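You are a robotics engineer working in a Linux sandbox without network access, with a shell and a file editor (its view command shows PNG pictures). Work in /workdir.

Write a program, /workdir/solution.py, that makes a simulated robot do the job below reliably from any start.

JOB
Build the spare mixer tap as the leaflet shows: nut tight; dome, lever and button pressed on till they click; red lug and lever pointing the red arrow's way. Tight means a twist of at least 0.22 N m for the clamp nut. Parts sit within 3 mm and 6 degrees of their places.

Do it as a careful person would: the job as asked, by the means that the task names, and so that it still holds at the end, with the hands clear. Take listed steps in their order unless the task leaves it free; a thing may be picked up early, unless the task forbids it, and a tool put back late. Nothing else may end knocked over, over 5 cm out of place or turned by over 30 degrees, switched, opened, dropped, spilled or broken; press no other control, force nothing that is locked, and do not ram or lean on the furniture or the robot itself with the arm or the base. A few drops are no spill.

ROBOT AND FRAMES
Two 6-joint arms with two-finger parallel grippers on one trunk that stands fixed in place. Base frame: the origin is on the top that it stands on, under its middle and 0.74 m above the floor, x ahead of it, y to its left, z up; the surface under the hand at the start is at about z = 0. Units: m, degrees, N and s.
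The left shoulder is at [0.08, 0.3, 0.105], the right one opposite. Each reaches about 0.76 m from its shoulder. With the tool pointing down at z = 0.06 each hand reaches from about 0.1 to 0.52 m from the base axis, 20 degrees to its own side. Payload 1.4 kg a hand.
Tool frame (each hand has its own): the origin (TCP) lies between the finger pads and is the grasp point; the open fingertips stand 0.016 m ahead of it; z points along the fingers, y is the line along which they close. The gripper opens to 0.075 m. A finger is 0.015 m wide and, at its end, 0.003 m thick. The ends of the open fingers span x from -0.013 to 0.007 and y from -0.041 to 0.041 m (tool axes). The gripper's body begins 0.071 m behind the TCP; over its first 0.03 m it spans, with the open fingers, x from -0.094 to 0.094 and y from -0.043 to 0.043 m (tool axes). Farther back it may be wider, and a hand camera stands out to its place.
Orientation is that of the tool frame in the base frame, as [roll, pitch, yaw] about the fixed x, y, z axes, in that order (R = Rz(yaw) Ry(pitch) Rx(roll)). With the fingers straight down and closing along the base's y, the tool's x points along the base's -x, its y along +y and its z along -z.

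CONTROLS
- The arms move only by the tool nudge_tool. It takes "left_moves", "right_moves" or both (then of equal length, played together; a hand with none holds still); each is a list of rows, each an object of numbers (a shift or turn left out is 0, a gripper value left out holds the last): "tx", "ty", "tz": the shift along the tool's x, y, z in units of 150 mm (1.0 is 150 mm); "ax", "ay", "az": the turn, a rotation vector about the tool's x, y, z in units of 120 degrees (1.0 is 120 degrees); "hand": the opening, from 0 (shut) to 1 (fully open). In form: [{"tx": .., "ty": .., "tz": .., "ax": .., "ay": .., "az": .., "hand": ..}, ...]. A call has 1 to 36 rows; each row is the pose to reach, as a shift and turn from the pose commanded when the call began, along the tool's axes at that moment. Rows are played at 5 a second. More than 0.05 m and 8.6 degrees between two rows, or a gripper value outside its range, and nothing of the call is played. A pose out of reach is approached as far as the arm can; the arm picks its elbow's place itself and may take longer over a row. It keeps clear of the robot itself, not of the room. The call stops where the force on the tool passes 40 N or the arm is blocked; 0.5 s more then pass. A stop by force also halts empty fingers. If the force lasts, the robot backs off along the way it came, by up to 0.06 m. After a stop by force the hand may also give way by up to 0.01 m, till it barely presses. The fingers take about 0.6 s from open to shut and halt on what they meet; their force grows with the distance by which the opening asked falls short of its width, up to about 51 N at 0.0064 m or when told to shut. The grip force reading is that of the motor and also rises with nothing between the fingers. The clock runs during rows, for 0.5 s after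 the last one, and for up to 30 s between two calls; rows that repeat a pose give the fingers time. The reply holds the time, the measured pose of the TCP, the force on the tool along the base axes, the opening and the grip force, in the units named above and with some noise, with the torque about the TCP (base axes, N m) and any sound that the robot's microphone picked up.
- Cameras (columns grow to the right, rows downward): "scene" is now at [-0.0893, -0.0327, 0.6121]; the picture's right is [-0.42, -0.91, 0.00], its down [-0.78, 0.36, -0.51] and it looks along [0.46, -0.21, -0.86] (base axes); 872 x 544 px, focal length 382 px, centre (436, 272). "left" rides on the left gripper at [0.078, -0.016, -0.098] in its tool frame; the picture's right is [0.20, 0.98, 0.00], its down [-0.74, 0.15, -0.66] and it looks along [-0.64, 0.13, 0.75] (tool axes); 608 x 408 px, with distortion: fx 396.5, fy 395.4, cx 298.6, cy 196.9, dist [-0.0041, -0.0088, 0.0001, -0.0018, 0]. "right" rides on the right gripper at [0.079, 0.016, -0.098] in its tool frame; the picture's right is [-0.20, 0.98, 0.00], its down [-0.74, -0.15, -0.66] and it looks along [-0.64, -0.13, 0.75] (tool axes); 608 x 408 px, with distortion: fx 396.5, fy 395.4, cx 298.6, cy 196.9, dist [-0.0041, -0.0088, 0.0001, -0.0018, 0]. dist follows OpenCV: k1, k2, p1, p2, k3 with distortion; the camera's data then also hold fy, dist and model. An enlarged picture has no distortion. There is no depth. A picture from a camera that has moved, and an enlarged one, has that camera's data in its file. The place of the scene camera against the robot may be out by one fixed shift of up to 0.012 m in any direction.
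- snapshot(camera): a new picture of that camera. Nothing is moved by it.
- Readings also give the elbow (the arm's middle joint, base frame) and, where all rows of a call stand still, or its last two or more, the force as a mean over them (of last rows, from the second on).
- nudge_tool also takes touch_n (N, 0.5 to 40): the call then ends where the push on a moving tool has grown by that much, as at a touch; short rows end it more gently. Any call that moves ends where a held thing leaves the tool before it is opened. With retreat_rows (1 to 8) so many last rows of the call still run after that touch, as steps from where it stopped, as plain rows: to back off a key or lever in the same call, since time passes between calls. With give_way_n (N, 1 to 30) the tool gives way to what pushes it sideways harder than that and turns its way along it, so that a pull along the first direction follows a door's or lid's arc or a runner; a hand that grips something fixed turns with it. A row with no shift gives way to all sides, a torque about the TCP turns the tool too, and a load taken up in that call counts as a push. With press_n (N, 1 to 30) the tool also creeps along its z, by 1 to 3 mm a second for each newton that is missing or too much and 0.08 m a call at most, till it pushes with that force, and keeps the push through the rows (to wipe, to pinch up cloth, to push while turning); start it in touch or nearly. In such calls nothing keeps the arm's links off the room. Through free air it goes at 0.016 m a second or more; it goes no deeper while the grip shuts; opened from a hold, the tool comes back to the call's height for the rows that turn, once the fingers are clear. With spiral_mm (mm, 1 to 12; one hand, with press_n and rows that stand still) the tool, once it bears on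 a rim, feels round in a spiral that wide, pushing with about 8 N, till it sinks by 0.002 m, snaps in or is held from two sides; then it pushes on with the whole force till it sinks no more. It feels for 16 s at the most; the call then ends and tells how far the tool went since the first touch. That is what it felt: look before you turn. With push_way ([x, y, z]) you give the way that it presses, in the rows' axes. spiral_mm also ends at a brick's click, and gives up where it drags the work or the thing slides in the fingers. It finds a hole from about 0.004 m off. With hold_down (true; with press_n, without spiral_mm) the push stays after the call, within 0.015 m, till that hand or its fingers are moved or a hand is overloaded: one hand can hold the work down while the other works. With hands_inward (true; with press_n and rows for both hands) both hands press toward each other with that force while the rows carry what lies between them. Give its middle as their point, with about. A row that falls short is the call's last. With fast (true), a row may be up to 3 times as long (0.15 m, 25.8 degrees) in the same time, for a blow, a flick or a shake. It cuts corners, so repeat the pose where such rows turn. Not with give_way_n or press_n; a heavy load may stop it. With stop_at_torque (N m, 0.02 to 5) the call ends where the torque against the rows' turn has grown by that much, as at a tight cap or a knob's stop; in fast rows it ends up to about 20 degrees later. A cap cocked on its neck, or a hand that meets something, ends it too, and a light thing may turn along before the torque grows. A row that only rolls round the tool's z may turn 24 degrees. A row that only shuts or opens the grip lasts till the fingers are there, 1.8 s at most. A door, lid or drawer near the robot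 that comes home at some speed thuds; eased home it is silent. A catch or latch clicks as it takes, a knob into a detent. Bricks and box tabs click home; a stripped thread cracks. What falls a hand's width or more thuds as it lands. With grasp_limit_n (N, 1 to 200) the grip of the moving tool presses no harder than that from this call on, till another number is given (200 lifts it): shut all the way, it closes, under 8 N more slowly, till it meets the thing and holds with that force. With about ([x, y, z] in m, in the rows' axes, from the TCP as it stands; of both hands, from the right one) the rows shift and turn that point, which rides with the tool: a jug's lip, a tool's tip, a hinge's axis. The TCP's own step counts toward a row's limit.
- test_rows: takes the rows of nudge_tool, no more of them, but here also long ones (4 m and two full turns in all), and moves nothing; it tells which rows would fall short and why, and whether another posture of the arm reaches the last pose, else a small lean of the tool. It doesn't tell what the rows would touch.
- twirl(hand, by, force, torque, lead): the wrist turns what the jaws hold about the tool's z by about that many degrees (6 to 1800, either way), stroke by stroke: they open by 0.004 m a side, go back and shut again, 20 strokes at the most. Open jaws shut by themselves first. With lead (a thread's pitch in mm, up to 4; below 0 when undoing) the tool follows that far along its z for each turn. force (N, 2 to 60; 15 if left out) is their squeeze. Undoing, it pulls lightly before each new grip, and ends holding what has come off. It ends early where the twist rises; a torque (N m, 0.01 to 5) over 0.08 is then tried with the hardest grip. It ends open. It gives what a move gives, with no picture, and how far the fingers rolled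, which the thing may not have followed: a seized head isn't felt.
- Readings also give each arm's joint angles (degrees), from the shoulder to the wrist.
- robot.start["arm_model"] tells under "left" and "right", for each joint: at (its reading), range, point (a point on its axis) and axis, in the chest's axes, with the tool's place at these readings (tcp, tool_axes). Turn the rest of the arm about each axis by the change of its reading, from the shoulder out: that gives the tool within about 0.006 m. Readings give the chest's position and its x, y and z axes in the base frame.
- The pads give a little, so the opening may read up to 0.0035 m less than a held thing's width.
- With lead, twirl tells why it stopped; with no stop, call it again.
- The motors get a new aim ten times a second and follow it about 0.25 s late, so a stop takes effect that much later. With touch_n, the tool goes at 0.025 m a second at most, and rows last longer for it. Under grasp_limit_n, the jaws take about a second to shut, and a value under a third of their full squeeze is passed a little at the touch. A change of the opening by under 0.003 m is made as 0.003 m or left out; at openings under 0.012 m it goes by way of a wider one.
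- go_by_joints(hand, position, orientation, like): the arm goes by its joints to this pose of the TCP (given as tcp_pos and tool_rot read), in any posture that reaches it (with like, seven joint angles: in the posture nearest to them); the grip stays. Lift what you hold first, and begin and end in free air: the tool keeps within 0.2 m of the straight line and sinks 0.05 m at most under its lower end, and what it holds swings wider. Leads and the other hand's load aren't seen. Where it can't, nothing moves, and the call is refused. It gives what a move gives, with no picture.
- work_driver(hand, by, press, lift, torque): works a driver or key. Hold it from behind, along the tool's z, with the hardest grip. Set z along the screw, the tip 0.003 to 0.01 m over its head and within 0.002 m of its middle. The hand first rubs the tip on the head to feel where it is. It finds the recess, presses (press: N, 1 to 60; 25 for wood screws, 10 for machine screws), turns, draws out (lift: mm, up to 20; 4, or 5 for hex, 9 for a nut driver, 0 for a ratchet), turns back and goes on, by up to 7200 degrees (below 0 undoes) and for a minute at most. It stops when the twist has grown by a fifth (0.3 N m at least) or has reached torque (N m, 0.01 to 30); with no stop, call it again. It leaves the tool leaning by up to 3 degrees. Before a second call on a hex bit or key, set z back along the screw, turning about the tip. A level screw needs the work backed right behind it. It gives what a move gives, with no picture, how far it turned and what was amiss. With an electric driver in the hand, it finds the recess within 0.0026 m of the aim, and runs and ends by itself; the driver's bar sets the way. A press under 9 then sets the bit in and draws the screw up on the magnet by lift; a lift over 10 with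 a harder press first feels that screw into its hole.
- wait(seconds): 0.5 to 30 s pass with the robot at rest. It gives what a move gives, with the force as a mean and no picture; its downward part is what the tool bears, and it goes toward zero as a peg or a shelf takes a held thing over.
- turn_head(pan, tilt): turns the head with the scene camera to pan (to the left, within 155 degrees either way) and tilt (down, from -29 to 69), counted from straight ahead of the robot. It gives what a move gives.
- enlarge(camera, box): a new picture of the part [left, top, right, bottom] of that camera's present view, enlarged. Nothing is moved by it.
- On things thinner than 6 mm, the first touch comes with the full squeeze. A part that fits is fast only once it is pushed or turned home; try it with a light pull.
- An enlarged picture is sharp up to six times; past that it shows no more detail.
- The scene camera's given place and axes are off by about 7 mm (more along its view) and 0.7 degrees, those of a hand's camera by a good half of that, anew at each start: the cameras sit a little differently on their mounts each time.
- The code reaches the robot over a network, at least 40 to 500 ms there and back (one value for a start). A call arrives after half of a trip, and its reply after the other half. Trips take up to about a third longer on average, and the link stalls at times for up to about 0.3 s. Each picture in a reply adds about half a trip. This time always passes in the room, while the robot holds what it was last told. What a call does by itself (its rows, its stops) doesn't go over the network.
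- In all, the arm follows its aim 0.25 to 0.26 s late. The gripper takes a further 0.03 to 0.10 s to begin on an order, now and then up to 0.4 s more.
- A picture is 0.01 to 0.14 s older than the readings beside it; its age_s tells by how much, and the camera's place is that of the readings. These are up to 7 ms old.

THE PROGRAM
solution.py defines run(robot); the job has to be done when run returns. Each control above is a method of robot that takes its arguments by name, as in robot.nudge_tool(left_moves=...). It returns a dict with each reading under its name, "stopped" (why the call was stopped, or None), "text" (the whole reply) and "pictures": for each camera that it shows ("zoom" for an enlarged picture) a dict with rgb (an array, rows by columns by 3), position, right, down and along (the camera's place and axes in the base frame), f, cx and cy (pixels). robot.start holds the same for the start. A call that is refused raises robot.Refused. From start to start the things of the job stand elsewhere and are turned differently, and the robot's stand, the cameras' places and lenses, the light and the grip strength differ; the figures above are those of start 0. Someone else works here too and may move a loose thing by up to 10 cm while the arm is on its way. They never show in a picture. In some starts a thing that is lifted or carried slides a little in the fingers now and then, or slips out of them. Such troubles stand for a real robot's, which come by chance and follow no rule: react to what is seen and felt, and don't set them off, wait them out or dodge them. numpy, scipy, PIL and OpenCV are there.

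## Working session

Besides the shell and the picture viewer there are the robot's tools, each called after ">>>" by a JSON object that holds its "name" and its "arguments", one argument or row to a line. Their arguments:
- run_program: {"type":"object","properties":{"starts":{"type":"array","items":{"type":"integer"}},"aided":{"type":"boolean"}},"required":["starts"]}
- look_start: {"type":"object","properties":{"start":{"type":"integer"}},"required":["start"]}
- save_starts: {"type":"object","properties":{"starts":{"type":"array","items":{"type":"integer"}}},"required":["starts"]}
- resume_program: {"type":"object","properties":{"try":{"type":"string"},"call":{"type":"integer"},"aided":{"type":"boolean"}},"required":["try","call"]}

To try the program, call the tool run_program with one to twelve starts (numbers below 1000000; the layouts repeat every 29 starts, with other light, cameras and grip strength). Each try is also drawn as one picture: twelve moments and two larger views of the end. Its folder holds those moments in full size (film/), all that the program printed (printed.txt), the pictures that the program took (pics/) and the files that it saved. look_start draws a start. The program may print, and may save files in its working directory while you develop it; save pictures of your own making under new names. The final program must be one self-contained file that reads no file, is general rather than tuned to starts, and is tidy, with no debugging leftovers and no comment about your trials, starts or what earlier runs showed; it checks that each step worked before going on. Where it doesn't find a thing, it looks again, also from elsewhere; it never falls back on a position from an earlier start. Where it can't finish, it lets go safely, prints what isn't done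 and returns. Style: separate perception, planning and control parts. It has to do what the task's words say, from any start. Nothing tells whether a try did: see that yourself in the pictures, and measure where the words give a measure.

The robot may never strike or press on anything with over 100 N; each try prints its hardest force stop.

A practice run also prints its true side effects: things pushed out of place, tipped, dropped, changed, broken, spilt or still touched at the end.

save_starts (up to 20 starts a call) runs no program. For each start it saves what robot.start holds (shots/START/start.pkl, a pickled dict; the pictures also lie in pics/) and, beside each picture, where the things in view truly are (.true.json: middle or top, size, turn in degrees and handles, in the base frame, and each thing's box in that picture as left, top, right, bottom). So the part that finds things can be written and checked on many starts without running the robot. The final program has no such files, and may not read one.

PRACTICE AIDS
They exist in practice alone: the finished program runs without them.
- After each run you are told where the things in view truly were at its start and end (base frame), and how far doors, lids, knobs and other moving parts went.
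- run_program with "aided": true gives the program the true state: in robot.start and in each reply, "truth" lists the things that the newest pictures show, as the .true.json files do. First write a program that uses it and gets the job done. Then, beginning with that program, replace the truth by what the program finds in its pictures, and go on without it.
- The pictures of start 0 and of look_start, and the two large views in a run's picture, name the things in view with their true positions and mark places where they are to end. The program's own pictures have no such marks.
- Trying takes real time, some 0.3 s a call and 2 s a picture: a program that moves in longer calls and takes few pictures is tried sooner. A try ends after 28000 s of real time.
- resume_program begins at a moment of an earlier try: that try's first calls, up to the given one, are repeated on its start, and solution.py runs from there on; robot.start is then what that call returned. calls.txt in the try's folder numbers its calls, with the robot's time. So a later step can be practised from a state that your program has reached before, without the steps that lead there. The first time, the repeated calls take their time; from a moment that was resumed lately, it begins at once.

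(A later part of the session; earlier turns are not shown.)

>>> {"name": "run_program", "arguments": {
  "starts": [0,1,2,3,4,5,6,7,8,9,10,11],
  "aided": true
}}

```text
start 0: the program ran to its end; ended at 470 s after 297 calls; force stops 0; side effects: none; picture: runs/017_start0/film.png
truly, at the start (base frame, m): mixer tap body middle [0.318, -0.182, 0.064], turned -88.0 degrees; deck gasket middle [0.238, 0.066, 0.016], turned -3.0 degrees; deck plate middle [0.242, 0.158, 0.02], turned -3.0 degrees; swivel spout middle [0.42, -0.645, 0.023], turned 26.0 degrees; bearing ring middle [0.244, -0.691, 0.004], turned -87.0 degrees; tap cartridge middle [0.639, -0.425, 0.026], turned -30.0 degrees; clamp nut middle [0.324, -0.392, 0.009], turned 35.0 degrees; dome cover middle [0.253, -0.532, 0.013], turned -77.0 degrees; steel lever middle [0.117, -0.549, 0.017], turned -99.0 degrees; lever button middle [0.159, -0.207, 0.005], turned -44.0 degrees; spout stand middle [0.453, -0.495, 0.029], turned -90.0 degrees; leaflet middle [0.539, -0.115, 0.133], turned -94.0 degrees; plate rest middle [0.24, 0.112, 0.007], turned -93.0 degrees
truly, at the end (base frame, m): mixer tap body middle [0.318, -0.182, 0.064], turned -88.0 degrees; deck gasket middle [0.317, -0.182, 0.043], turned -88.0 degrees; deck plate middle [0.318, -0.183, 0.051], turned 92.0 degrees; bearing ring middle [0.134, -0.377, 0.004], turned -10.0 degrees; swivel spout middle [0.433, -0.639, 0.027], turned 31.0 degrees; bearing ring middle [0.318, -0.182, 0.06], turned 61.0 degrees; tap cartridge middle [0.639, -0.425, 0.026], turned -30.0 degrees; clamp nut middle [0.324, -0.392, 0.009], turned 35.0 degrees; dome cover middle [0.253, -0.532, 0.013], turned -77.0 degrees; steel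 lever middle [0.117, -0.549, 0.017], turned -99.0 degrees; lever button middle [0.159, -0.207, 0.005], turned -44.0 degrees
done 3 130 feel deck True | 164 feel bear False | 170 feel bear False | 171 the bearing ring did not slide on | 211 the spout slipped out of the fingers | 223 the spout is not where it was | 233 the spout is not where it was | 243 the spout is not where it was | 253 the spout is not where it was | 263 the spout is not where it was | 273 the spout is not where it was | 283 the spout is not where it was | 291 the spout could not be fitted | 297 Not done: spout, bearing ring, cartridge, clamp nut, dome, lever, button.

start 1: the program ran to its end; ended at 157 s after 128 calls; force stops 0; side effects: mixer gasket is still touched; picture: runs/017_start1/film.png
truly, at the start (base frame, m): mixer tap body middle [0.329, 0.231, 0.064], turned -81.0 degrees; deck gasket middle [0.29, 0.468, 0.016], turned 6.0 degrees; deck plate middle [0.28, 0.559, 0.02], turned 6.0 degrees; bearing ring middle [0.317, 0.003, 0.004], turned -156.0 degrees; swivel spout middle [0.5, -0.089, 0.028], turned 112.0 degrees; bearing ring middle [0.327, -0.247, 0.004], turned -91.0 degrees; tap cartridge middle [0.029, -0.107, 0.026], turned 132.0 degrees; clamp nut middle [0.129, 0.066, 0.009], turned 5.0 degrees; dome cover middle [0.107, -0.158, 0.013], turned -9.0 degrees; steel lever middle [0.17, -0.065, 0.017], turned 112.0 degrees; lever button middle [0.46, 0.36, 0.005], turned 106.0 degrees; leaflet middle [0.604, 0.27, 0.133], turned -90.0 degrees; spout stand middle [0.502, -0.11, 0.029], turned -61.0 degrees; plate rest middle [0.285, 0.514, 0.007], turned -84.0 degrees
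truly, at the end (base frame, m): mixer tap body middle [0.329, 0.231, 0.064], turned -81.0 degrees; deck gasket middle [0.326, 0.218, 0.186], turned -81.0 degrees; deck plate middle [0.28, 0.559, 0.02], turned 6.0 degrees; bearing ring middle [0.317, 0.003, 0.004], turned -156.0 degrees; swivel spout middle [0.5, -0.089, 0.028], turned 112.0 degrees; bearing ring middle [0.327, -0.247, 0.004], turned -91.0 degrees; tap cartridge middle [0.029, -0.107, 0.026], turned 132.0 degrees; clamp nut middle [0.129, 0.066, 0.009], turned 5.0 degrees; dome cover middle [0.107, -0.158, 0.013], turned -9.0 degrees; steel lever middle [0.17, -0.065, 0.017], turned 112.0 degrees; leaflet middle [0.604, 0.27, 0.133], turned -90.0 degrees; plate rest middle [0.285, 0.514, 0.007], turned -84.0 degrees; spout stand middle [0.502, -0.11, 0.029], turned -61.0 degrees
done 0 e gasket while clearing up | 118 there is no place for the gasket while clearing up | 119 there is no place for the gasket while clearing up | 119 the gasket cannot be fitted as it is held | 120 there is no place for the gasket while clearing up | 121 there is no place for the gasket while clearing up | 122 there is no place for the gasket while clearing up | 122 the gasket cannot be fitted as it is held | 123 there is no place for the gasket while clearing up | 124 there is no place for the gasket while clearing up | 125 there is no place for the gasket while clearing up | 125 the gasket could not be fitted | 126 there is no place for the gasket while clearing up | 127 there is no place for the gasket while clearing up | 128 there is no place for the gasket while clearing up | 128 Not done: gasket, deck plate, bearing ring, spout, bearing ring, cartridge, clamp nut, dome, lever, button.

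start 2: the program ran to its end; ended at 1008 s after 546 calls; force stops 0; side effects: none; picture: runs/017_start2/film.png
truly, at the start (base frame, m): mixer tap body middle [0.381, 0.193, 0.064], turned -96.0 degrees; deck gasket middle [0.246, 0.457, 0.016], turned -19.0 degrees; deck plate middle [0.276, 0.544, 0.02], turned -19.0 degrees; bearing ring middle [0.549, -0.001, 0.004], turned 164.0 degrees; swivel spout middle [0.427, -0.197, 0.031], turned -174.0 degrees; bearing ring middle [0.205, 0.206, 0.004], turned 134.0 degrees; tap cartridge middle [0.257, 0.104, 0.026], turned 175.0 degrees; clamp nut middle [0.284, -0.104, 0.009], turned 61.0 degrees; dome cover middle [0.348, -0.223, 0.013], turned 0.0 degrees; steel lever middle [0.105, -0.136, 0.017], turned 102.0 degrees; lever button middle [0.333, -0.05, 0.005], turned -101.0 degrees; leaflet middle [0.605, 0.282, 0.133], turned -90.0 degrees; spout stand middle [0.448, -0.11, 0.029], turned -88.0 degrees; plate rest middle [0.261, 0.5, 0.007], turned -109.0 degrees
truly, at the end (base frame, m): mixer tap body middle [0.381, 0.193, 0.064], turned -96.0 degrees; deck gasket middle [0.381, 0.193, 0.043], turned -96.0 degrees; deck plate middle [0.381, 0.194, 0.051], turned -96.0 degrees; bearing ring middle [0.381, 0.193, 0.11], turned 173.0 degrees; swivel spout middle [0.296, 0.206, 0.125], turned -99.0 degrees; bearing ring middle [0.381, 0.193, 0.06], turned 59.0 degrees; tap cartridge middle [0.379, 0.193, 0.131], turned -96.0 degrees; dome cover middle [0.381, 0.193, 0.127], turned 25.0 degrees; steel lever middle [0.356, 0.195, 0.159], turned -96.0 degrees; lever button middle [0.381, 0.193, 0.169], turned -66.0 degrees
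done 10 128 feel deck True | 181 feel spou True | 186 feel spou True | 403 the left arm was stopped: out of reach | 416 the left arm was stopped: out of reach | 431 the left arm was stopped: out of reach | 444 the left arm was stopped: out of reach | 505 the button cannot be fitted as it is held | 546 The tap is built.

start 3: the program ran to its end; ended at 664 s after 468 calls; force stops 0; side effects: mixer ring1 is still touched; picture: runs/017_start3/film.png
truly, at the start (base frame, m): mixer tap body middle [0.315, 0.135, 0.064], turned -83.0 degrees; deck gasket middle [0.323, 0.392, 0.016], turned -6.0 degrees; deck plate middle [0.332, 0.483, 0.02], turned -6.0 degrees; bearing ring middle [0.269, -0.191, 0.004], turned -169.0 degrees; swivel spout middle [0.496, -0.245, 0.031], turned -166.0 degrees; bearing ring middle [0.571, -0.08, 0.004], turned 162.0 degrees; tap cartridge middle [0.211, -0.096, 0.026], turned 134.0 degrees; clamp nut middle [0.256, -0.274, 0.009], turned -160.0 degrees; dome cover middle [0.351, -0.135, 0.013], turned 85.0 degrees; steel lever middle [0.155, -0.211, 0.017], turned 75.0 degrees; lever button middle [0.157, -0.123, 0.005], turned -145.0 degrees; spout stand middle [0.453, -0.195, 0.029], turned -90.0 degrees; plate rest middle [0.328, 0.438, 0.007], turned -96.0 degrees; leaflet middle [0.575, 0.193, 0.133], turned -90.0 degrees
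truly, at the end (base frame, m): mixer tap body middle [0.315, 0.135, 0.064], turned -83.0 degrees; deck gasket middle [0.315, 0.135, 0.043], turned -83.0 degrees; deck plate middle [0.315, 0.135, 0.051], turned -82.0 degrees; bearing ring middle [0.315, 0.135, 0.06], turned -158.0 degrees; swivel spout middle [0.228, 0.133, 0.125], turned -88.0 degrees; bearing ring middle [0.305, 0.128, 0.197], turned -104.0 degrees; tap cartridge middle [0.211, -0.096, 0.026], turned 134.0 degrees; clamp nut middle [0.256, -0.274, 0.009], turned -160.0 degrees; dome cover middle [0.351, -0.135, 0.013], turned 85.0 degrees; steel lever middle [0.155, -0.211, 0.017], turned 75.0 degrees; lever button middle [0.157, -0.123, 0.005], turned -145.0 degrees; leaflet middle [0.407, 0.32, 0.092], turned -80.0 degrees; spout stand middle [0.449, -0.187, 0.029], turned -88.0 degrees; plate rest middle [0.328, 0.438, 0.007], turned -96.0 degrees
done 4 o place for the bearing ring while clearing up | 429 there is no place for the bearing ring while clearing up | 451 the bearing ring cannot be fitted as it is held | 453 there is no place for the bearing ring while clearing up | 455 there is no place for the bearing ring while clearing up | 457 there is no place for the bearing ring while clearing up | 457 the bearing ring cannot be fitted as it is held | 459 there is no place for the bearing ring while clearing up | 461 there is no place for the bearing ring while clearing up | 463 there is no place for the bearing ring while clearing up | 463 the bearing ring could not be fitted | 465 there is no place for the bearing ring while clearing up | 467 there is no place for the bearing ring while clearing up | 468 there is no place for the bearing ring while clearing up | 468 Not done: bearing ring,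 cartridge, clamp nut, dome, lever, button.

start 4: the program ran to its end; ended at 651 s after 365 calls; force stops 0; side effects: none; picture: runs/017_start4/film.png
truly, at the start (base frame, m): mixer tap body middle [0.31, 0.16, 0.064], turned -90.0 degrees; deck gasket middle [0.334, 0.416, 0.016], turned 4.0 degrees; deck plate middle [0.328, 0.508, 0.02], turned 4.0 degrees; bearing ring middle [0.559, -0.167, 0.004], turned -162.0 degrees; swivel spout middle [0.432, -0.342, 0.021], turned 14.0 degrees; bearing ring middle [0.127, 0.059, 0.004], turned -69.0 degrees; tap cartridge middle [0.163, 0.155, 0.026], turned -81.0 degrees; clamp nut middle [0.6, -0.045, 0.009], turned -143.0 degrees; dome cover middle [0.454, 0.035, 0.013], turned 0.0 degrees; steel lever middle [0.168, -0.124, 0.017], turned 177.0 degrees; lever button middle [0.354, -0.101, 0.005], turned 177.0 degrees; spout stand middle [0.433, -0.199, 0.029], turned -98.0 degrees; plate rest middle [0.331, 0.462, 0.007], turned -86.0 degrees; leaflet middle [0.604, 0.22, 0.133], turned -90.0 degrees
truly, at the end (base frame, m): mixer tap body middle [0.31, 0.16, 0.064], turned -90.0 degrees; deck gasket middle [0.311, 0.161, 0.043], turned -90.0 degrees; deck plate middle [0.31, 0.16, 0.051], turned -90.0 degrees; bearing ring middle [0.559, -0.167, 0.004], turned -162.0 degrees; swivel spout middle [0.432, -0.342, 0.021], turned 14.0 degrees; bearing ring middle [0.31, 0.16, 0.06], turned -70.0 degrees; tap cartridge middle [0.163, 0.155, 0.026], turned -81.0 degrees; clamp nut middle [0.6, -0.045, 0.009], turned -143.0 degrees; dome cover middle [0.454, 0.035, 0.013], turned 0.0 degrees; steel lever middle [0.168, -0.124, 0.017], turned 177.0 degrees; lever button middle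 [0.354, -0.101, 0.005], turned 177.0 degrees
done 3 106 feel gask False | 112 feel gask False | 113 the gasket did not slide on | 138 feel gask False | 144 feel gask False | 145 the gasket did not slide on | 179 feel gask True | 187 feel gask False | 194 feel gask False | 195 the gasket did not slide on | 222 feel gask False | 281 the spout is not where it was | 291 the spout is not where it was | 301 the spout is not where it was | 311 the spout is not where it was | 321 the spout is not where it was | 331 the spout is not where it was | 341 the spout is not where it was | 351 the spout is not where it was | 359 the spout could not be fitted | 365 Not done: spout, bearing ring, cartridge, clamp nut, dome, lever, button.

start 5: the program ran to its end; ended at 913 s after 549 calls; force stops 0; side effects: none; picture: runs/017_start5/film.png
truly, at the start (base frame, m): mixer tap body middle [0.31, 0.21, 0.064], turned -90.0 degrees; deck gasket middle [0.249, 0.478, 0.016], turned 14.0 degrees; deck plate middle [0.227, 0.568, 0.02], turned 14.0 degrees; bearing ring middle [0.449, 0.236, 0.004], turned 157.0 degrees; swivel spout middle [0.493, -0.134, 0.077], turned 21.0 degrees; bearing ring middle [0.309, -0.166, 0.004], turned 127.0 degrees; tap cartridge middle [0.258, -0.086, 0.026], turned -118.0 degrees; clamp nut middle [0.236, -0.276, 0.009], turned 175.0 degrees; dome cover middle [0.447, 0.078, 0.013], turned 142.0 degrees; steel lever middle [0.09, -0.085, 0.017], turned 143.0 degrees; lever button middle [0.146, 0.134, 0.005], turned 100.0 degrees; leaflet middle [0.604, 0.27, 0.133], turned -90.0 degrees; spout stand middle [0.491, -0.128, 0.029], turned -69.0 degrees; plate rest middle [0.238, 0.523, 0.007], turned -76.0 degrees
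truly, at the end (base frame, m): mixer tap body middle [0.31, 0.21, 0.064], turned -90.0 degrees; deck gasket middle [0.31, 0.21, 0.043], turned -90.0 degrees; deck plate middle [0.31, 0.211, 0.051], turned -90.0 degrees; bearing ring middle [0.31, 0.21, 0.11], turned 159.0 degrees; swivel spout middle [0.224, 0.211, 0.125], turned -90.0 degrees; bearing ring middle [0.311, 0.21, 0.06], turned 150.0 degrees; dome cover middle [0.31, 0.21, 0.127], turned 179.0 degrees; steel lever middle [0.285, 0.21, 0.159], turned -90.0 degrees; lever button middle [0.31, 0.21, 0.169], turned 80.0 degrees
done 10 105 feel gask False | 131 feel deck True | 182 feel spou True | 189 feel spou True | 197 feel spou False | 251 feel bear False | 278 feel cart True | 398 the lever is not where it was | 451 feel leve True | 469 the button cannot be fitted as it is held | 499 the button cannot be fitted as it is held | 549 The tap is built.

start 6: the program ran to its end; ended at 1032 s after 625 calls; force stops 0; side effects: none; picture: runs/017_start6/film.png
truly, at the start (base frame, m): mixer tap body middle [0.321, -0.16, 0.064], turned 88.0 degrees; deck gasket middle [0.34, 0.098, 0.016], turned 4.0 degrees; deck plate middle [0.335, 0.189, 0.02], turned 4.0 degrees; bearing ring middle [0.165, -0.342, 0.004], turned 61.0 degrees; swivel spout middle [0.484, -0.604, 0.029], turned 66.0 degrees; bearing ring middle [0.575, -0.434, 0.004], turned -80.0 degrees; tap cartridge middle [0.168, -0.141, 0.026], turned 106.0 degrees; clamp nut middle [0.46, -0.31, 0.009], turned 59.0 degrees; dome cover middle [0.094, -0.512, 0.013], turned -161.0 degrees; steel lever middle [0.25, -0.561, 0.017], turned -150.0 degrees; lever button middle [0.268, -0.432, 0.005], turned 179.0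 degrees; plate rest middle [0.337, 0.143, 0.007], turned -86.0 degrees; spout stand middle [0.453, -0.495, 0.029], turned -90.0 degrees
truly, at the end (base frame, m): mixer tap body middle [0.321, -0.16, 0.064], turned 88.0 degrees; deck gasket middle [0.321, -0.159, 0.043], turned -92.0 degrees; deck plate middle [0.321, -0.16, 0.051], turned -92.0 degrees; bearing ring middle [0.321, -0.16, 0.11], turned -62.0 degrees; swivel spout middle [0.407, -0.162, 0.125], turned 89.0 degrees; bearing ring middle [0.321, -0.16, 0.06], turned -22.0 degrees; tap cartridge middle [0.322, -0.16, 0.131], turned 88.0 degrees; dome cover middle [0.321, -0.16, 0.127], turned -32.0 degrees; steel lever middle [0.346, -0.161, 0.159], turned 88.0 degrees; lever button middle [0.321, -0.16, 0.169], turned -122.0 degrees
done 10 102 feel gask True | 161 feel bear True | 230 the right arm was stopped: out of reach | 240 the right arm was stopped: out of reach | 250 the right arm was stopped: out of reach | 260 the right arm was stopped: out of reach | 270 the right arm was stopped: out of reach | 280 the right arm was stopped: out of reach | 316 feel bear False | 500 feel leve False | 506 feel leve False | 507 the lever did not slide on | 532 feel leve False | 538 feel leve False | 539 the lever did not slide on | 574 feel leve True | 625 The tap is built.

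start 7: the program ran to its end; ended at 1122 s after 580 calls; force stops 0; side effects: none; picture: runs/017_start7/film.png
truly, at the start (base frame, m): mixer tap body middle [0.309, 0.129, 0.064], turned -89.0 degrees; deck gasket middle [0.272, 0.395, 0.016], turned -15.0 degrees; deck plate middle [0.295, 0.484, 0.02], turned -15.0 degrees; bearing ring middle [0.202, -0.29, 0.004], turned 0.0 degrees; swivel spout middle [0.496, -0.281, 0.031], turned 178.0 degrees; bearing ring middle [0.207, -0.077, 0.004], turned 115.0 degrees; tap cartridge middle [0.21, -0.187, 0.026], turned -45.0 degrees; clamp nut middle [0.441, 0.06, 0.009], turned 141.0 degrees; dome cover middle [0.105, -0.021, 0.013], turned 145.0 degrees; steel lever middle [0.33, -0.249, 0.017], turned -103.0 degrees; lever button middle [0.18, 0.156, 0.005], turned 170.0 degrees; spout stand middle [0.484, -0.2, 0.029], turned -110.0 degrees; plate rest middle [0.284, 0.439, 0.007], turned -105.0 degrees; leaflet middle [0.595, 0.187, 0.133], turned -87.0 degrees
truly, at the end (base frame, m): mixer tap body middle [0.309, 0.129, 0.064], turned -89.0 degrees; deck gasket middle [0.309, 0.13, 0.043], turned -90.0 degrees; deck plate middle [0.309, 0.13, 0.051], turned -90.0 degrees; bearing ring middle [0.308, 0.129, 0.11], turned -60.0 degrees; swivel spout middle [0.222, 0.129, 0.125], turned -90.0 degrees; bearing ring middle [0.309, 0.129, 0.06], turned 99.0 degrees; tap cartridge middle [0.307, 0.129, 0.131], turned -89.0 degrees; clamp nut middle [0.309, 0.129, 0.126], turned 86.0 degrees; dome cover middle [0.309, 0.129, 0.127], turned -69.0 degrees; steel lever middle [0.284, 0.128, 0.159], turned -86.0 degrees; lever button middle [0.309, 0.129, 0.169], turned -179.0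 degrees
done 10 104 feel gask True | 112 feel gask False | 136 feel deck True | 169 feel bear True | 205 feel spou True | 212 feel spou False | 220 feel spou False | 226 feel spou True | 231 feel spou True | 238 feel spou False | 244 feel spou False | 245 the spout did not slide on | 260 the spout cannot be fitted as it is held | 341 the cartridge is not where it was | 366 feel cart True | 497 feel leve False | 503 feel leve False | 504 the lever did not slide on | 528 feel leve False | 580 The tap is built.

start 8: the program ran to its end; ended at 1042 s after 660 calls; force stops 0; side effects: none; picture: runs/017_start8/film.png
truly, at the start (base frame, m): mixer tap body middle [0.269, 0.002, 0.064], turned -90.0 degrees; deck gasket middle [0.254, 0.299, 0.016], turned -4.0 degrees; deck plate middle [0.261, 0.39, 0.02], turned -4.0 degrees; bearing ring middle [0.164, -0.242, 0.004], turned -78.0 degrees; swivel spout middle [0.378, -0.304, 0.077], turned 0.0 degrees; bearing ring middle [0.131, 0.029, 0.004], turned 117.0 degrees; tap cartridge middle [0.214, -0.335, 0.026], turned -75.0 degrees; clamp nut middle [0.4, -0.06, 0.009], turned 10.0 degrees; dome cover middle [0.605, -0.237, 0.013], turned -48.0 degrees; steel lever middle [0.282, -0.337, 0.017], turned -15.0 degrees; lever button middle [0.219, -0.194, 0.005], turned -28.0 degrees; spout stand middle [0.378, -0.298, 0.029], turned -90.0 degrees; plate rest middle [0.257, 0.345, 0.007], turned -94.0 degrees; leaflet middle [0.554, 0.07, 0.133], turned -90.0 degrees
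truly, at the end (base frame, m): mixer tap body middle [0.269, 0.002, 0.064], turned -90.0 degrees; deck gasket middle [0.268, 0.002, 0.043], turned -90.0 degrees; deck plate middle [0.268, 0.002, 0.051], turned -90.0 degrees; bearing ring middle [0.268, 0.002, 0.11], turned -90.0 degrees; swivel spout middle [0.182, 0.007, 0.125], turned -93.0 degrees; bearing ring middle [0.269, 0.002, 0.06], turned 135.0 degrees; tap cartridge middle [0.267, 0.002, 0.131], turned -90.0 degrees; clamp nut middle [0.269, 0.002, 0.126], turned 15.0 degrees; dome cover middle [0.269, 0.002, 0.127], turned 1.0 degrees; steel lever middle [0.244, 0.002, 0.159], turned -90.0 degrees; lever button middle [0.269, 0.002, 0.169], turned -10.0 degrees
done 10 235 the left arm was stopped: out of reach | 251 the right arm was stopped: out of reach | 264 the right arm was stopped: out of reach | 274 the right arm was stopped: out of reach | 284 the right arm was stopped: out of reach | 297 the right arm was stopped: out of reach | 309 the right arm was stopped: out of reach | 559 feel butt True | 651 the spout does not point the right way | 660 The tap is built.

start 9: the program ran to its end; ended at 1202 s after 692 calls; force stops 0; side effects: none; picture: runs/017_start9/film.png
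truly, at the start (base frame, m): mixer tap body middle [0.312, -0.134, 0.064], turned 173.0 degrees; deck gasket middle [0.249, 0.061, 0.016], turned -22.0 degrees; deck plate middle [0.283, 0.147, 0.02], turned -22.0 degrees; bearing ring middle [0.489, -0.664, 0.004], turned -156.0 degrees; swivel spout middle [0.481, -0.499, 0.077], turned 4.0 degrees; bearing ring middle [0.216, -0.292, 0.004], turned -40.0 degrees; tap cartridge middle [0.287, -0.554, 0.026], turned 78.0 degrees; clamp nut middle [0.371, -0.55, 0.009], turned 35.0 degrees; dome cover middle [0.119, -0.48, 0.013], turned 4.0 degrees; steel lever middle [0.198, -0.597, 0.017], turned -113.0 degrees; lever button middle [0.367, -0.455, 0.005], turned 18.0 degrees; plate rest middle [0.266, 0.104, 0.007], turned -112.0 degrees; spout stand middle [0.481, -0.492, 0.029], turned -86.0 degrees
truly, at the end (base frame, m): mixer tap body middle [0.311, -0.134, 0.064], turned 173.0 degrees; deck gasket middle [0.312, -0.134, 0.043], turned -6.0 degrees; deck plate middle [0.311, -0.134, 0.051], turned -7.0 degrees; bearing ring middle [0.312, -0.134, 0.11], turned -87.0 degrees; swivel spout middle [0.321, -0.049, 0.125], turned 174.0 degrees; bearing ring middle [0.311, -0.134, 0.06], turned 14.0 degrees; tap cartridge middle [0.312, -0.133, 0.131], turned 174.0 degrees; clamp nut middle [0.311, -0.134, 0.126], turned 86.0 degrees; dome cover middle [0.311, -0.134, 0.127], turned 73.0 degrees; steel lever middle [0.314, -0.11, 0.159], turned 174.0 degrees; lever button middle [0.311, -0.135, 0.169], turned 83.0 degrees
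done 10 112 feel gask False | 118 feel gask False | 119 the gasket did not slide on | 144 feel gask True | 152 feel gask False | 158 feel gask False | 159 the gasket did not slide on | 195 feel gask True | 203 feel gask False | 209 feel gask False | 210 the gasket did not slide on | 241 feel gask False | 247 feel gask False | 248 the gasket did not slide on | 288 feel gask False | 294 feel gask False | 295 the gasket did not slide on | 323 feel gask False | 329 feel gask False | 330 the gasket did not slide on | 369 feel gask False | 403 feel deck True | 499 feel cart True | 692 The tap is built.

start 10: the program ran to its end; ended at 149 s after 134 calls; force stops 0; side effects: mixer gasket is still touched; picture: runs/017_start10/film.png
truly, at the start (base frame, m): mixer tap body middle [0.297, 0.086, 0.064], turned -154.0 degrees; deck gasket middle [0.259, 0.386, 0.016], turned 12.0 degrees; deck plate middle [0.241, 0.476, 0.02], turned 12.0 degrees; bearing ring middle [0.333, -0.216, 0.004], turned 105.0 degrees; swivel spout middle [0.348, -0.149, 0.031], turned 72.0 degrees; bearing ring middle [0.175, -0.297, 0.004], turned 69.0 degrees; tap cartridge middle [0.064, -0.154, 0.026], turned -130.0 degrees; clamp nut middle [0.126, -0.136, 0.009], turned -8.0 degrees; dome cover middle [0.312, -0.348, 0.013], turned 57.0 degrees; steel lever middle [0.598, -0.138, 0.017], turned 150.0 degrees; lever button middle [0.345, -0.101, 0.005], turned -145.0 degrees; spout stand middle [0.435, -0.19, 0.029], turned -92.0 degrees; leaflet middle [0.586, 0.217, 0.133], turned -90.0 degrees; plate rest middle [0.25, 0.431, 0.007], turned -78.0 degrees
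truly, at the end (base frame, m): mixer tap body middle [0.297, 0.086, 0.064], turned -154.0 degrees; deck gasket middle [0.331, 0.091, 0.183], turned -158.0 degrees; deck plate middle [0.241, 0.476, 0.02], turned 12.0 degrees; bearing ring middle [0.333, -0.216, 0.004], turned 105.0 degrees; swivel spout middle [0.348, -0.149, 0.031], turned 72.0 degrees; bearing ring middle [0.175, -0.297, 0.004], turned 69.0 degrees; tap cartridge middle [0.064, -0.154, 0.026], turned -130.0 degrees; clamp nut middle [0.126, -0.136, 0.009], turned -8.0 degrees; dome cover middle [0.312, -0.348, 0.013], turned 57.0 degrees; steel lever middle [0.598, -0.138, 0.017], turned 150.0 degrees; lever button middle [0.345, -0.101, 0.005], turned -145.0 degrees; leaflet middle [0.586, 0.217, 0.133], turned -90.0 degrees; spout stand middle [0.435, -0.19, 0.029], turned -92.0 degrees; plate rest middle [0.25, 0.431, 0.007], turned -78.0 degrees
done 0 e gasket while clearing up | 124 there is no place for the gasket while clearing up | 125 there is no place for the gasket while clearing up | 125 the gasket cannot be fitted as it is held | 126 there is no place for the gasket while clearing up | 127 there is no place for the gasket while clearing up | 128 there is no place for the gasket while clearing up | 128 the gasket cannot be fitted as it is held | 129 there is no place for the gasket while clearing up | 130 there is no place for the gasket while clearing up | 131 there is no place for the gasket while clearing up | 131 the gasket could not be fitted | 132 there is no place for the gasket while clearing up | 133 there is no place for the gasket while clearing up | 134 there is no place for the gasket while clearing up | 134 Not done: gasket, deck plate, bearing ring, spout, bearing ring, cartridge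, clamp nut, dome, lever, button.

start 11: the program ran to its end; ended at 1505 s after 791 calls; force stops 0; side effects: none; picture: runs/017_start11/film.png
truly, at the start (base frame, m): mixer tap body middle [0.186, 0.009, 0.064], turned 87.0 degrees; deck gasket middle [0.314, 0.301, 0.016], turned 27.0 degrees; deck plate middle [0.272, 0.383, 0.02], turned 27.0 degrees; bearing ring middle [0.409, -0.116, 0.004], turned 86.0 degrees; swivel spout middle [0.437, -0.305, 0.077], turned -2.0 degrees; bearing ring middle [0.331, -0.422, 0.004], turned -54.0 degrees; tap cartridge middle [0.643, -0.175, 0.026], turned -142.0 degrees; clamp nut middle [0.393, -0.013, 0.009], turned -4.0 degrees; dome cover middle [0.327, -0.326, 0.013], turned -78.0 degrees; steel lever middle [0.219, -0.345, 0.017], turned -59.0 degrees; lever button middle [0.246, -0.233, 0.005], turned -20.0 degrees; spout stand middle [0.437, -0.298, 0.029], turned -92.0 degrees; plate rest middle [0.293, 0.342, 0.007], turned -63.0 degrees; leaflet middle [0.605, 0.083, 0.133], turned -91.0 degrees
truly, at the end (base frame, m): mixer tap body middle [0.186, 0.009, 0.064], turned 87.0 degrees; deck gasket middle [0.185, 0.01, 0.043], turned -94.0 degrees; deck plate middle [0.186, 0.01, 0.051], turned -94.0 degrees; bearing ring middle [0.185, 0.01, 0.06], turned 147.0 degrees; swivel spout middle [0.271, 0.001, 0.125], turned 84.0 degrees; bearing ring middle [0.186, 0.009, 0.11], turned 25.0 degrees; tap cartridge middle [0.187, 0.009, 0.131], turned 86.0 degrees; clamp nut middle [0.186, 0.009, 0.126], turned -38.0 degrees; dome cover middle [0.186, 0.009, 0.127], turned -4.0 degrees; steel lever middle [0.346, -0.197, 0.017], turned 90.0 degrees; lever button middle [0.246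, -0.233, 0.005], turned -20.0 degrees
done 8 113 feel gask False | 119 feel gask False | 120 the gasket did not slide on | 162 feel deck True | 277 the cartridge is not where it was | 296 the fingers did not close on the part | 409 the nut has not gone down | 500 feel leve False | 506 feel leve False | 507 the lever did not slide on | 536 feel leve False | 542 feel leve False | 543 the lever did not slide on | 579 feel leve False | 585 feel leve False | 586 the lever did not slide on | 607 feel leve False | 613 feel leve False | 614 the lever did not slide on | 652 feel leve False | 658 feel leve False | 659 the lever did not slide on | 684 feel leve False | 690 feel leve False | 691 the lever did not slide on | 733 feel leve False | 739 feel leve False | 740 the lever did not slide on | 762 feel leve False | 768 feel leve False | 769 the lever did not slide on | 785 the lever could not be fitted | 791 Not done: lever, button.
```

```bash
cd /workdir; grep -h BIAS runs/017_start*/out.txt | sort -s -k2,2 | cut -c1-170
```

```text
   BIAS bearing ring felt [-0.76 -1.56  1.06 -0.36  0.07  0.09] seen [-0.75 -1.54  1.39] ray [ 0.23  0.81 -0.54]
   BIAS bearing ring felt [-0.15 -1.03  0.79 -0.41  0.02  0.24] seen [-0.45 -1.27  1.22] ray [ 0.15  0.82 -0.55]
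   BIAS bearing ring felt [-0.75 -1.04  1.77 -0.02  0.23 -0.05] seen [-0.57 -1.08  2.  ] ray [ 0.49  0.55 -0.68]
   BIAS bearing ring felt [-0.69  0.67  0.67  0.37 -0.08 -0.12] seen [-0.88  1.34  1.19] ray [ 0.18 -0.71 -0.68]
   BIAS bearing ring felt [-0.32 -1.62 -0.58 -0.42 -0.18  0.05] seen [-1.48 -1.36  1.  ] ray [ 0.77  0.61 -0.19]
   BIAS bearing ring felt [-1.77  0.97  1.84  0.26  0.53 -0.01] seen [-0.69  2.13  2.98] ray [ 0.39 -0.74 -0.55]
   BIAS bearing ring felt [-0.67  0.88  0.77  0.13 -0.06 -0.01] seen [-0.36  1.14  1.22] ray [ 0.25 -0.79 -0.57]
   BIAS bearing ring felt [-0.62  1.45  1.47  0.1   0.26 -0.09] seen [-0.43  1.66  1.33] ray [ 0.29 -0.8  -0.53]
   BIAS bearing ring felt [-1.05  0.45  2.04 -0.01  0.33 -0.27] seen [-0.74  0.08  1.93] ray [ 0.74 -0.11 -0.66]
   BIAS bearing ring felt [-0.62 -2.24  0.82  0.12 -0.15 -0.21] seen [-0.98 -1.35  1.17] ray [ 0.29  0.79 -0.54]
   BIAS bearing ring felt [-0.11  0.17  1.52 -0.13  0.77  0.34] seen [ 0.41 -1.05  1.82] ray [-0.25  0.27 -0.93]
   BIAS bearing ring felt [-1.51 -1.06  0.65 -0.04 -0.11 -0.08] seen [-1.   -2.19  1.38] ray [ 0.28  0.8  -0.54]
   BIAS bearing ring felt [-1.2  -0.93  1.42 -0.28 -0.14  0.13] seen [-0.79 -0.36  1.58] ray [ 0.53  0.66 -0.53]
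   BIAS bearing ring felt [-0.06 -1.83  0.4  -0.45 -0.   -0.09] seen [-0.1  -1.34  1.06] ray [ 0.25  0.79 -0.55]
   BIAS bearing ring felt [-0.24 -0.14  1.73 -0.02 -0.39  0.2 ] seen [-0.18  0.12  1.79] ray [ 0.07 -0.33 -0.94]
   BIAS bearing ring felt [-1.53  0.06  1.43  0.06 -0.08  0.44] seen [-1.63 -0.05  1.38] ray [ 0.69 -0.04 -0.72]
   BIAS bearing ring felt [-1.22 -1.38  1.48 -0.19 -0.01  0.2 ] seen [-1.21 -0.93  1.78] ray [ 0.76  0.39 -0.52]
   BIAS button felt [ 0.53  0.03  1.98 -0.19 -0.21  0.06] seen [-0.01 -0.11  2.64] ray [ 0.78 -0.09 -0.62]
   BIAS button felt [-0.55 -0.    3.3  -0.07  0.12  0.04] seen [-1.49  0.14  3.81] ray [ 0.82 -0.13 -0.56]
   BIAS button felt [ 0.64  0.23  1.69 -0.08 -0.36 -0.1 ] seen [-0.14  0.1   2.24] ray [ 0.8   0.29 -0.53]
   BIAS button felt [-0.37  0.11  1.33 -0.1   0.17  0.15] seen [-0.07 -0.12  2.28] ray [ 0.55  0.7  -0.46]
   BIAS button felt [ 3.45 -0.38  0.89  0.04  0.25 -0.13] seen [ 1.51 -0.22  2.02] ray [ 0.64 -0.55 -0.54]
   BIAS button felt [-0.06 -0.9   2.58 -0.17 -0.09 -0.01] seen [-0.49 -1.01  3.17] ray [ 0.71  0.35 -0.61]
   BIAS cartridge felt [ 0.79  1.64 -0.2   0.33 -0.33 -0.06] seen [-0.66  0.04  0.97] ray [ 0.13  0.68 -0.72]
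   BIAS cartridge felt [ 1.76 -0.64 -1.58  0.11 -0.4  -0.22] seen [ 0.91 -0.25 -1.22] ray [ 0.61  0.05 -0.79]
   BIAS cartridge felt [ 1.88  0.41 -1.02  0.    0.19 -0.35] seen [ 0.98  0.48 -1.03] ray [ 0.65  0.12 -0.75]
   BIAS cartridge felt [ 1.92 -0.27 -1.35 -0.16 -0.49  0.13] seen [ 0.25  0.01 -0.94] ray [ 0.67 -0.11 -0.73]
   BIAS cartridge felt [ 0.78 -1.93 -0.56  0.04  0.11 -0.07] seen [ 0.93 -1.42 -1.68] ray [ 0.07 -0.73 -0.68]
   BIAS cartridge felt [ 0.8   0.82 -0.58  0.09 -0.01  0.08] seen [ 0.56  0.29 -0.52] ray [ 0.08  0.64 -0.76]
   BIAS cartridge felt [ 1.4  -0.35 -0.4   0.04 -0.2   0.17] seen [-0.23 -0.4  -0.17] ray [ 0.65 -0.14 -0.75]
   BIAS clamp nut felt [-0.61  0.65  0.98  0.33  0.11  0.09] seen [-0.07 -0.27  2.24] ray [ 0.07  0.37 -0.93]
   BIAS clamp nut felt [-0.65  0.23  0.72  0.08  0.05  0.37] seen [-0.43 -0.06  0.78] ray [ 0.72 -0.07 -0.69]
   BIAS clamp nut felt [-1.99  0.55  1.13  0.2   0.25 -0.02] seen [-1.76  0.71  1.48] ray [ 0.88 -0.34 -0.34]
   BIAS clamp nut felt [-0.38 -0.91  1.17 -0.14  0.09  0.04] seen [-1.1  -0.51  2.  ] ray [ 0.7   0.25 -0.67]
   BIAS clamp nut felt [-0.77 -0.49  0.78 -0.29  0.05 -0.38] seen [-0.43  0.37  0.98] ray [ 0.61 -0.37 -0.7 ]
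   BIAS clamp nut felt [-0.3  -0.17  0.82 -0.03  0.09  0.26] seen [-1.19 -0.82  2.11] ray [ 0.45  0.56 -0.7 ]
   BIAS clamp nut felt [-1.27  0.34  1.37  0.11  0.12 -0.03] seen [-1.06 -0.29  1.7 ] ray [ 0.66  0.32 -0.68]
   BIAS deck plate felt [ 0.01 -0.53  0.08  0.01  0.   -0.3 ] seen [-0.04 -0.69  0.1 ] ray [ 0.08  0.89 -0.46]
   BIAS deck plate felt [ 1.35  1.03  0.44 -0.08  0.12 -0.11] seen [0.74 0.75 0.01] ray [ 0.09 -0.76 -0.65]
   BIAS deck plate felt [-0.02  0.27 -0.85 -0.12 -0.04 -0.31] seen [ 0.17  0.06 -0.18] ray [ 0.04 -0.89 -0.45]
   BIAS deck plate felt [-0.61 -0.07  1.39 -0.11  0.15 -0.03] seen [ 0.29 -0.88  0.16] ray [ 0.25 -0.84 -0.48]
   BIAS deck plate felt [-0.78  0.69  1.18 -0.12 -0.02 -0.09] seen [-0.6  -0.26  0.41] ray [ 0.1  -0.87 -0.49]
   BIAS deck plate felt [-0.15  1.63 -0.18  0.12 -0.08 -0.13] seen [-0.38  0.61 -0.01] ray [ 0.15 -0.88 -0.46]
   BIAS deck plate felt [-1.47  0.31 -0.46  0.08  0.17  0.01] seen [-0.03  0.65 -0.14] ray [ 0.08 -0.9  -0.42]
   BIAS deck plate felt [ 0.69 -0.19 -0.11  0.01  0.19 -0.31] seen [ 0.12 -0.88 -0.96] ray [ 0.1  -0.86 -0.5 ]
   BIAS deck plate felt [0.28 0.01 0.35 0.18 0.15 0.03] seen [-0.22  0.52  0.13] ray [ 0.12 -0.87 -0.49]
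   BIAS deck plate felt [ 2.14  0.31  2.07 -0.16 -0.13 -0.29] seen [-0.13  0.21  0.12] ray [ 0.91  0.02 -0.41]
   BIAS dome felt [ 0.01  0.01  1.9   0.17 -0.08 -0.02] seen [-0.41 -0.3   1.68] ray [ 0.41  0.66 -0.63]
   BIAS dome felt [-0.52  0.41  0.56 -0.02 -0.02  0.04] seen [0.17 0.11 1.14] ray [ 0.82 -0.42 -0.39]
   BIAS dome felt [-0.68  0.2   1.95 -0.02  0.09 -0.16] seen [-1.34  0.7   2.59] ray [ 0.82 -0.31 -0.48]
   BIAS dome felt [-0.49  0.38  1.68  0.12 -0.07  0.17] seen [-0.5  -0.84  2.1 ] ray [ 0.69  0.25 -0.68]
   BIAS dome felt [-0.84 -0.91  1.12 -0.1  -0.03 -0.07] seen [-0.7   0.66  1.57] ray [ 0.65 -0.4  -0.64]
   BIAS dome felt [-0.46 -0.04  1.39 -0.12 -0.05  0.06] seen [-1.87 -0.75  1.8 ] ray [ 0.5   0.64 -0.58]
   BIAS dome felt [-0.59  0.46  1.28  0.11 -0.07 -0.05] seen [-0.94 -0.84  2.35] ray [ 0.66  0.32 -0.68]
   BIAS gasket felt [ 0.49 -0.18  2.13 -0.18 -0.18  0.02] seen [-0.4  -0.77  2.56] ray [ 0.15 -0.94 -0.3 ]
   BIAS gasket felt [-0.91 -0.04  1.85 -0.04 -0.2  -0.15] seen [-0.6  -0.07  2.44] ray [ 0.08 -0.91 -0.4 ]
   BIAS gasket felt [ 0.04 -1.12  2.33 -0.34 -0.07 -0.32] seen [ 0.48 -0.44  3.5 ] ray [ 0.02 -0.89 -0.46]
   BIAS gasket felt [ 0.19 -0.16  0.54 -0.02 -0.09 -0.25] seen [ 1.07 -0.89  0.68] ray [ 0.25 -0.9  -0.36]
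   BIAS gasket felt [-0.27 -0.01  2.91 -0.05 -0.32 -0.15] seen [0.19 0.03 2.8 ] ray [ 0.1  -0.9  -0.41]
   BIAS gasket felt [-0.24 -0.57  2.46  0.01 -0.04 -0.41] seen [ 0.11 -0.65  2.24] ray [ 0.14 -0.91 -0.38]
   BIAS gasket felt [-1.17  0.42  1.56  0.18  0.36 -0.25] seen [ 0.25 -0.07  2.47] ray [ 0.07 -0.91 -0.42]
   BIAS gasket felt [ 0.04  0.62  2.5  -0.01 -0.29 -0.44] seen [0.09 0.27 2.23] ray [ 0.1  -0.9  -0.43]
   BIAS gasket felt [ 0.39 -0.37  0.89 -0.19 -0.22 -0.05] seen [-0.48 -0.22  0.83] ray [ 0.12 -0.94 -0.33]
   BIAS gasket felt [ 0.33 -0.95  2.41  0.12 -0.2  -0.49] seen [0.83 0.   1.11] ray [ 0.94 -0.   -0.35]
   BIAS lever felt [ 0.83 -1.1   0.39 -0.34 -0.17  0.05] seen [ 1.17 -1.16  0.88] ray [ 0.76 -0.22 -0.62]
   BIAS lever felt [ 2.8   0.8   0.17 -0.05  0.04  0.2 ] seen [2.53 0.26 0.63] ray [ 0.78  0.15 -0.61]
   BIAS lever felt [2.53 0.37 0.3  0.   0.07 0.14] seen [1.48 0.67 1.15] ray [ 0.78  0.14 -0.61]
   BIAS lever felt [ 3.24  2.74  0.01  0.21 -0.5  -0.14] seen [4.92 3.86 0.09] ray [ 0.74  0.48 -0.47]
   BIAS lever felt [ 1.48  0.08  1.45 -0.03 -0.32  0.07] seen [ 2.  -0.2  2. ] ray [ 0.83  0.03 -0.56]
   BIAS lever felt [ 0.6   0.63  0.82  0.16 -0.09 -0.07] seen [-0.05  0.62  1.48] ray [ 0.54  0.58 -0.61]
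   BIAS spout felt [ 0.32 -0.01  1.2   0.21 -0.19  0.3 ] seen [-1.48 -0.3   3.13] ray [-0.05  0.67 -0.74]
   BIAS spout felt [-2.12  1.48  1.86  0.27 -0.02 -0.5 ] seen [-3.01 -1.65  4.95] ray [ 0.3  -0.72 -0.63]
   BIAS spout felt [-2.66  1.01 -0.04  0.25  0.49  0.36] seen [-3.05 -1.7   4.41] ray [ 0.26  0.43 -0.87]
   BIAS spout felt [-2.94 -1.78  2.13  0.06  0.16  0.78] seen [-1.98 -1.74  2.65] ray [-0.08  0.71 -0.7 ]
   BIAS spout felt [-0.92 -0.01  0.65  0.11  0.3  -0.05] seen [-1.64  0.03  1.24] ray [ 0.23  0.55 -0.8 ]
   BIAS spout felt [ 0.28 -0.83  1.25 -0.16  0.04 -0.13] seen [ 0.19 -0.21 -0.42] ray [-0.14 -0.3  -0.94]
   BIAS spout felt [-0.97  1.33  0.89  0.47  0.49  0.18] seen [-1.55  0.13  2.44] ray [-0.07  0.26 -0.96]
   BIAS spout felt [-1.16  0.66  1.45  0.1   0.36  0.02] seen [-1.45 -0.12  1.69] ray [-0.08  0.22 -0.97]
```

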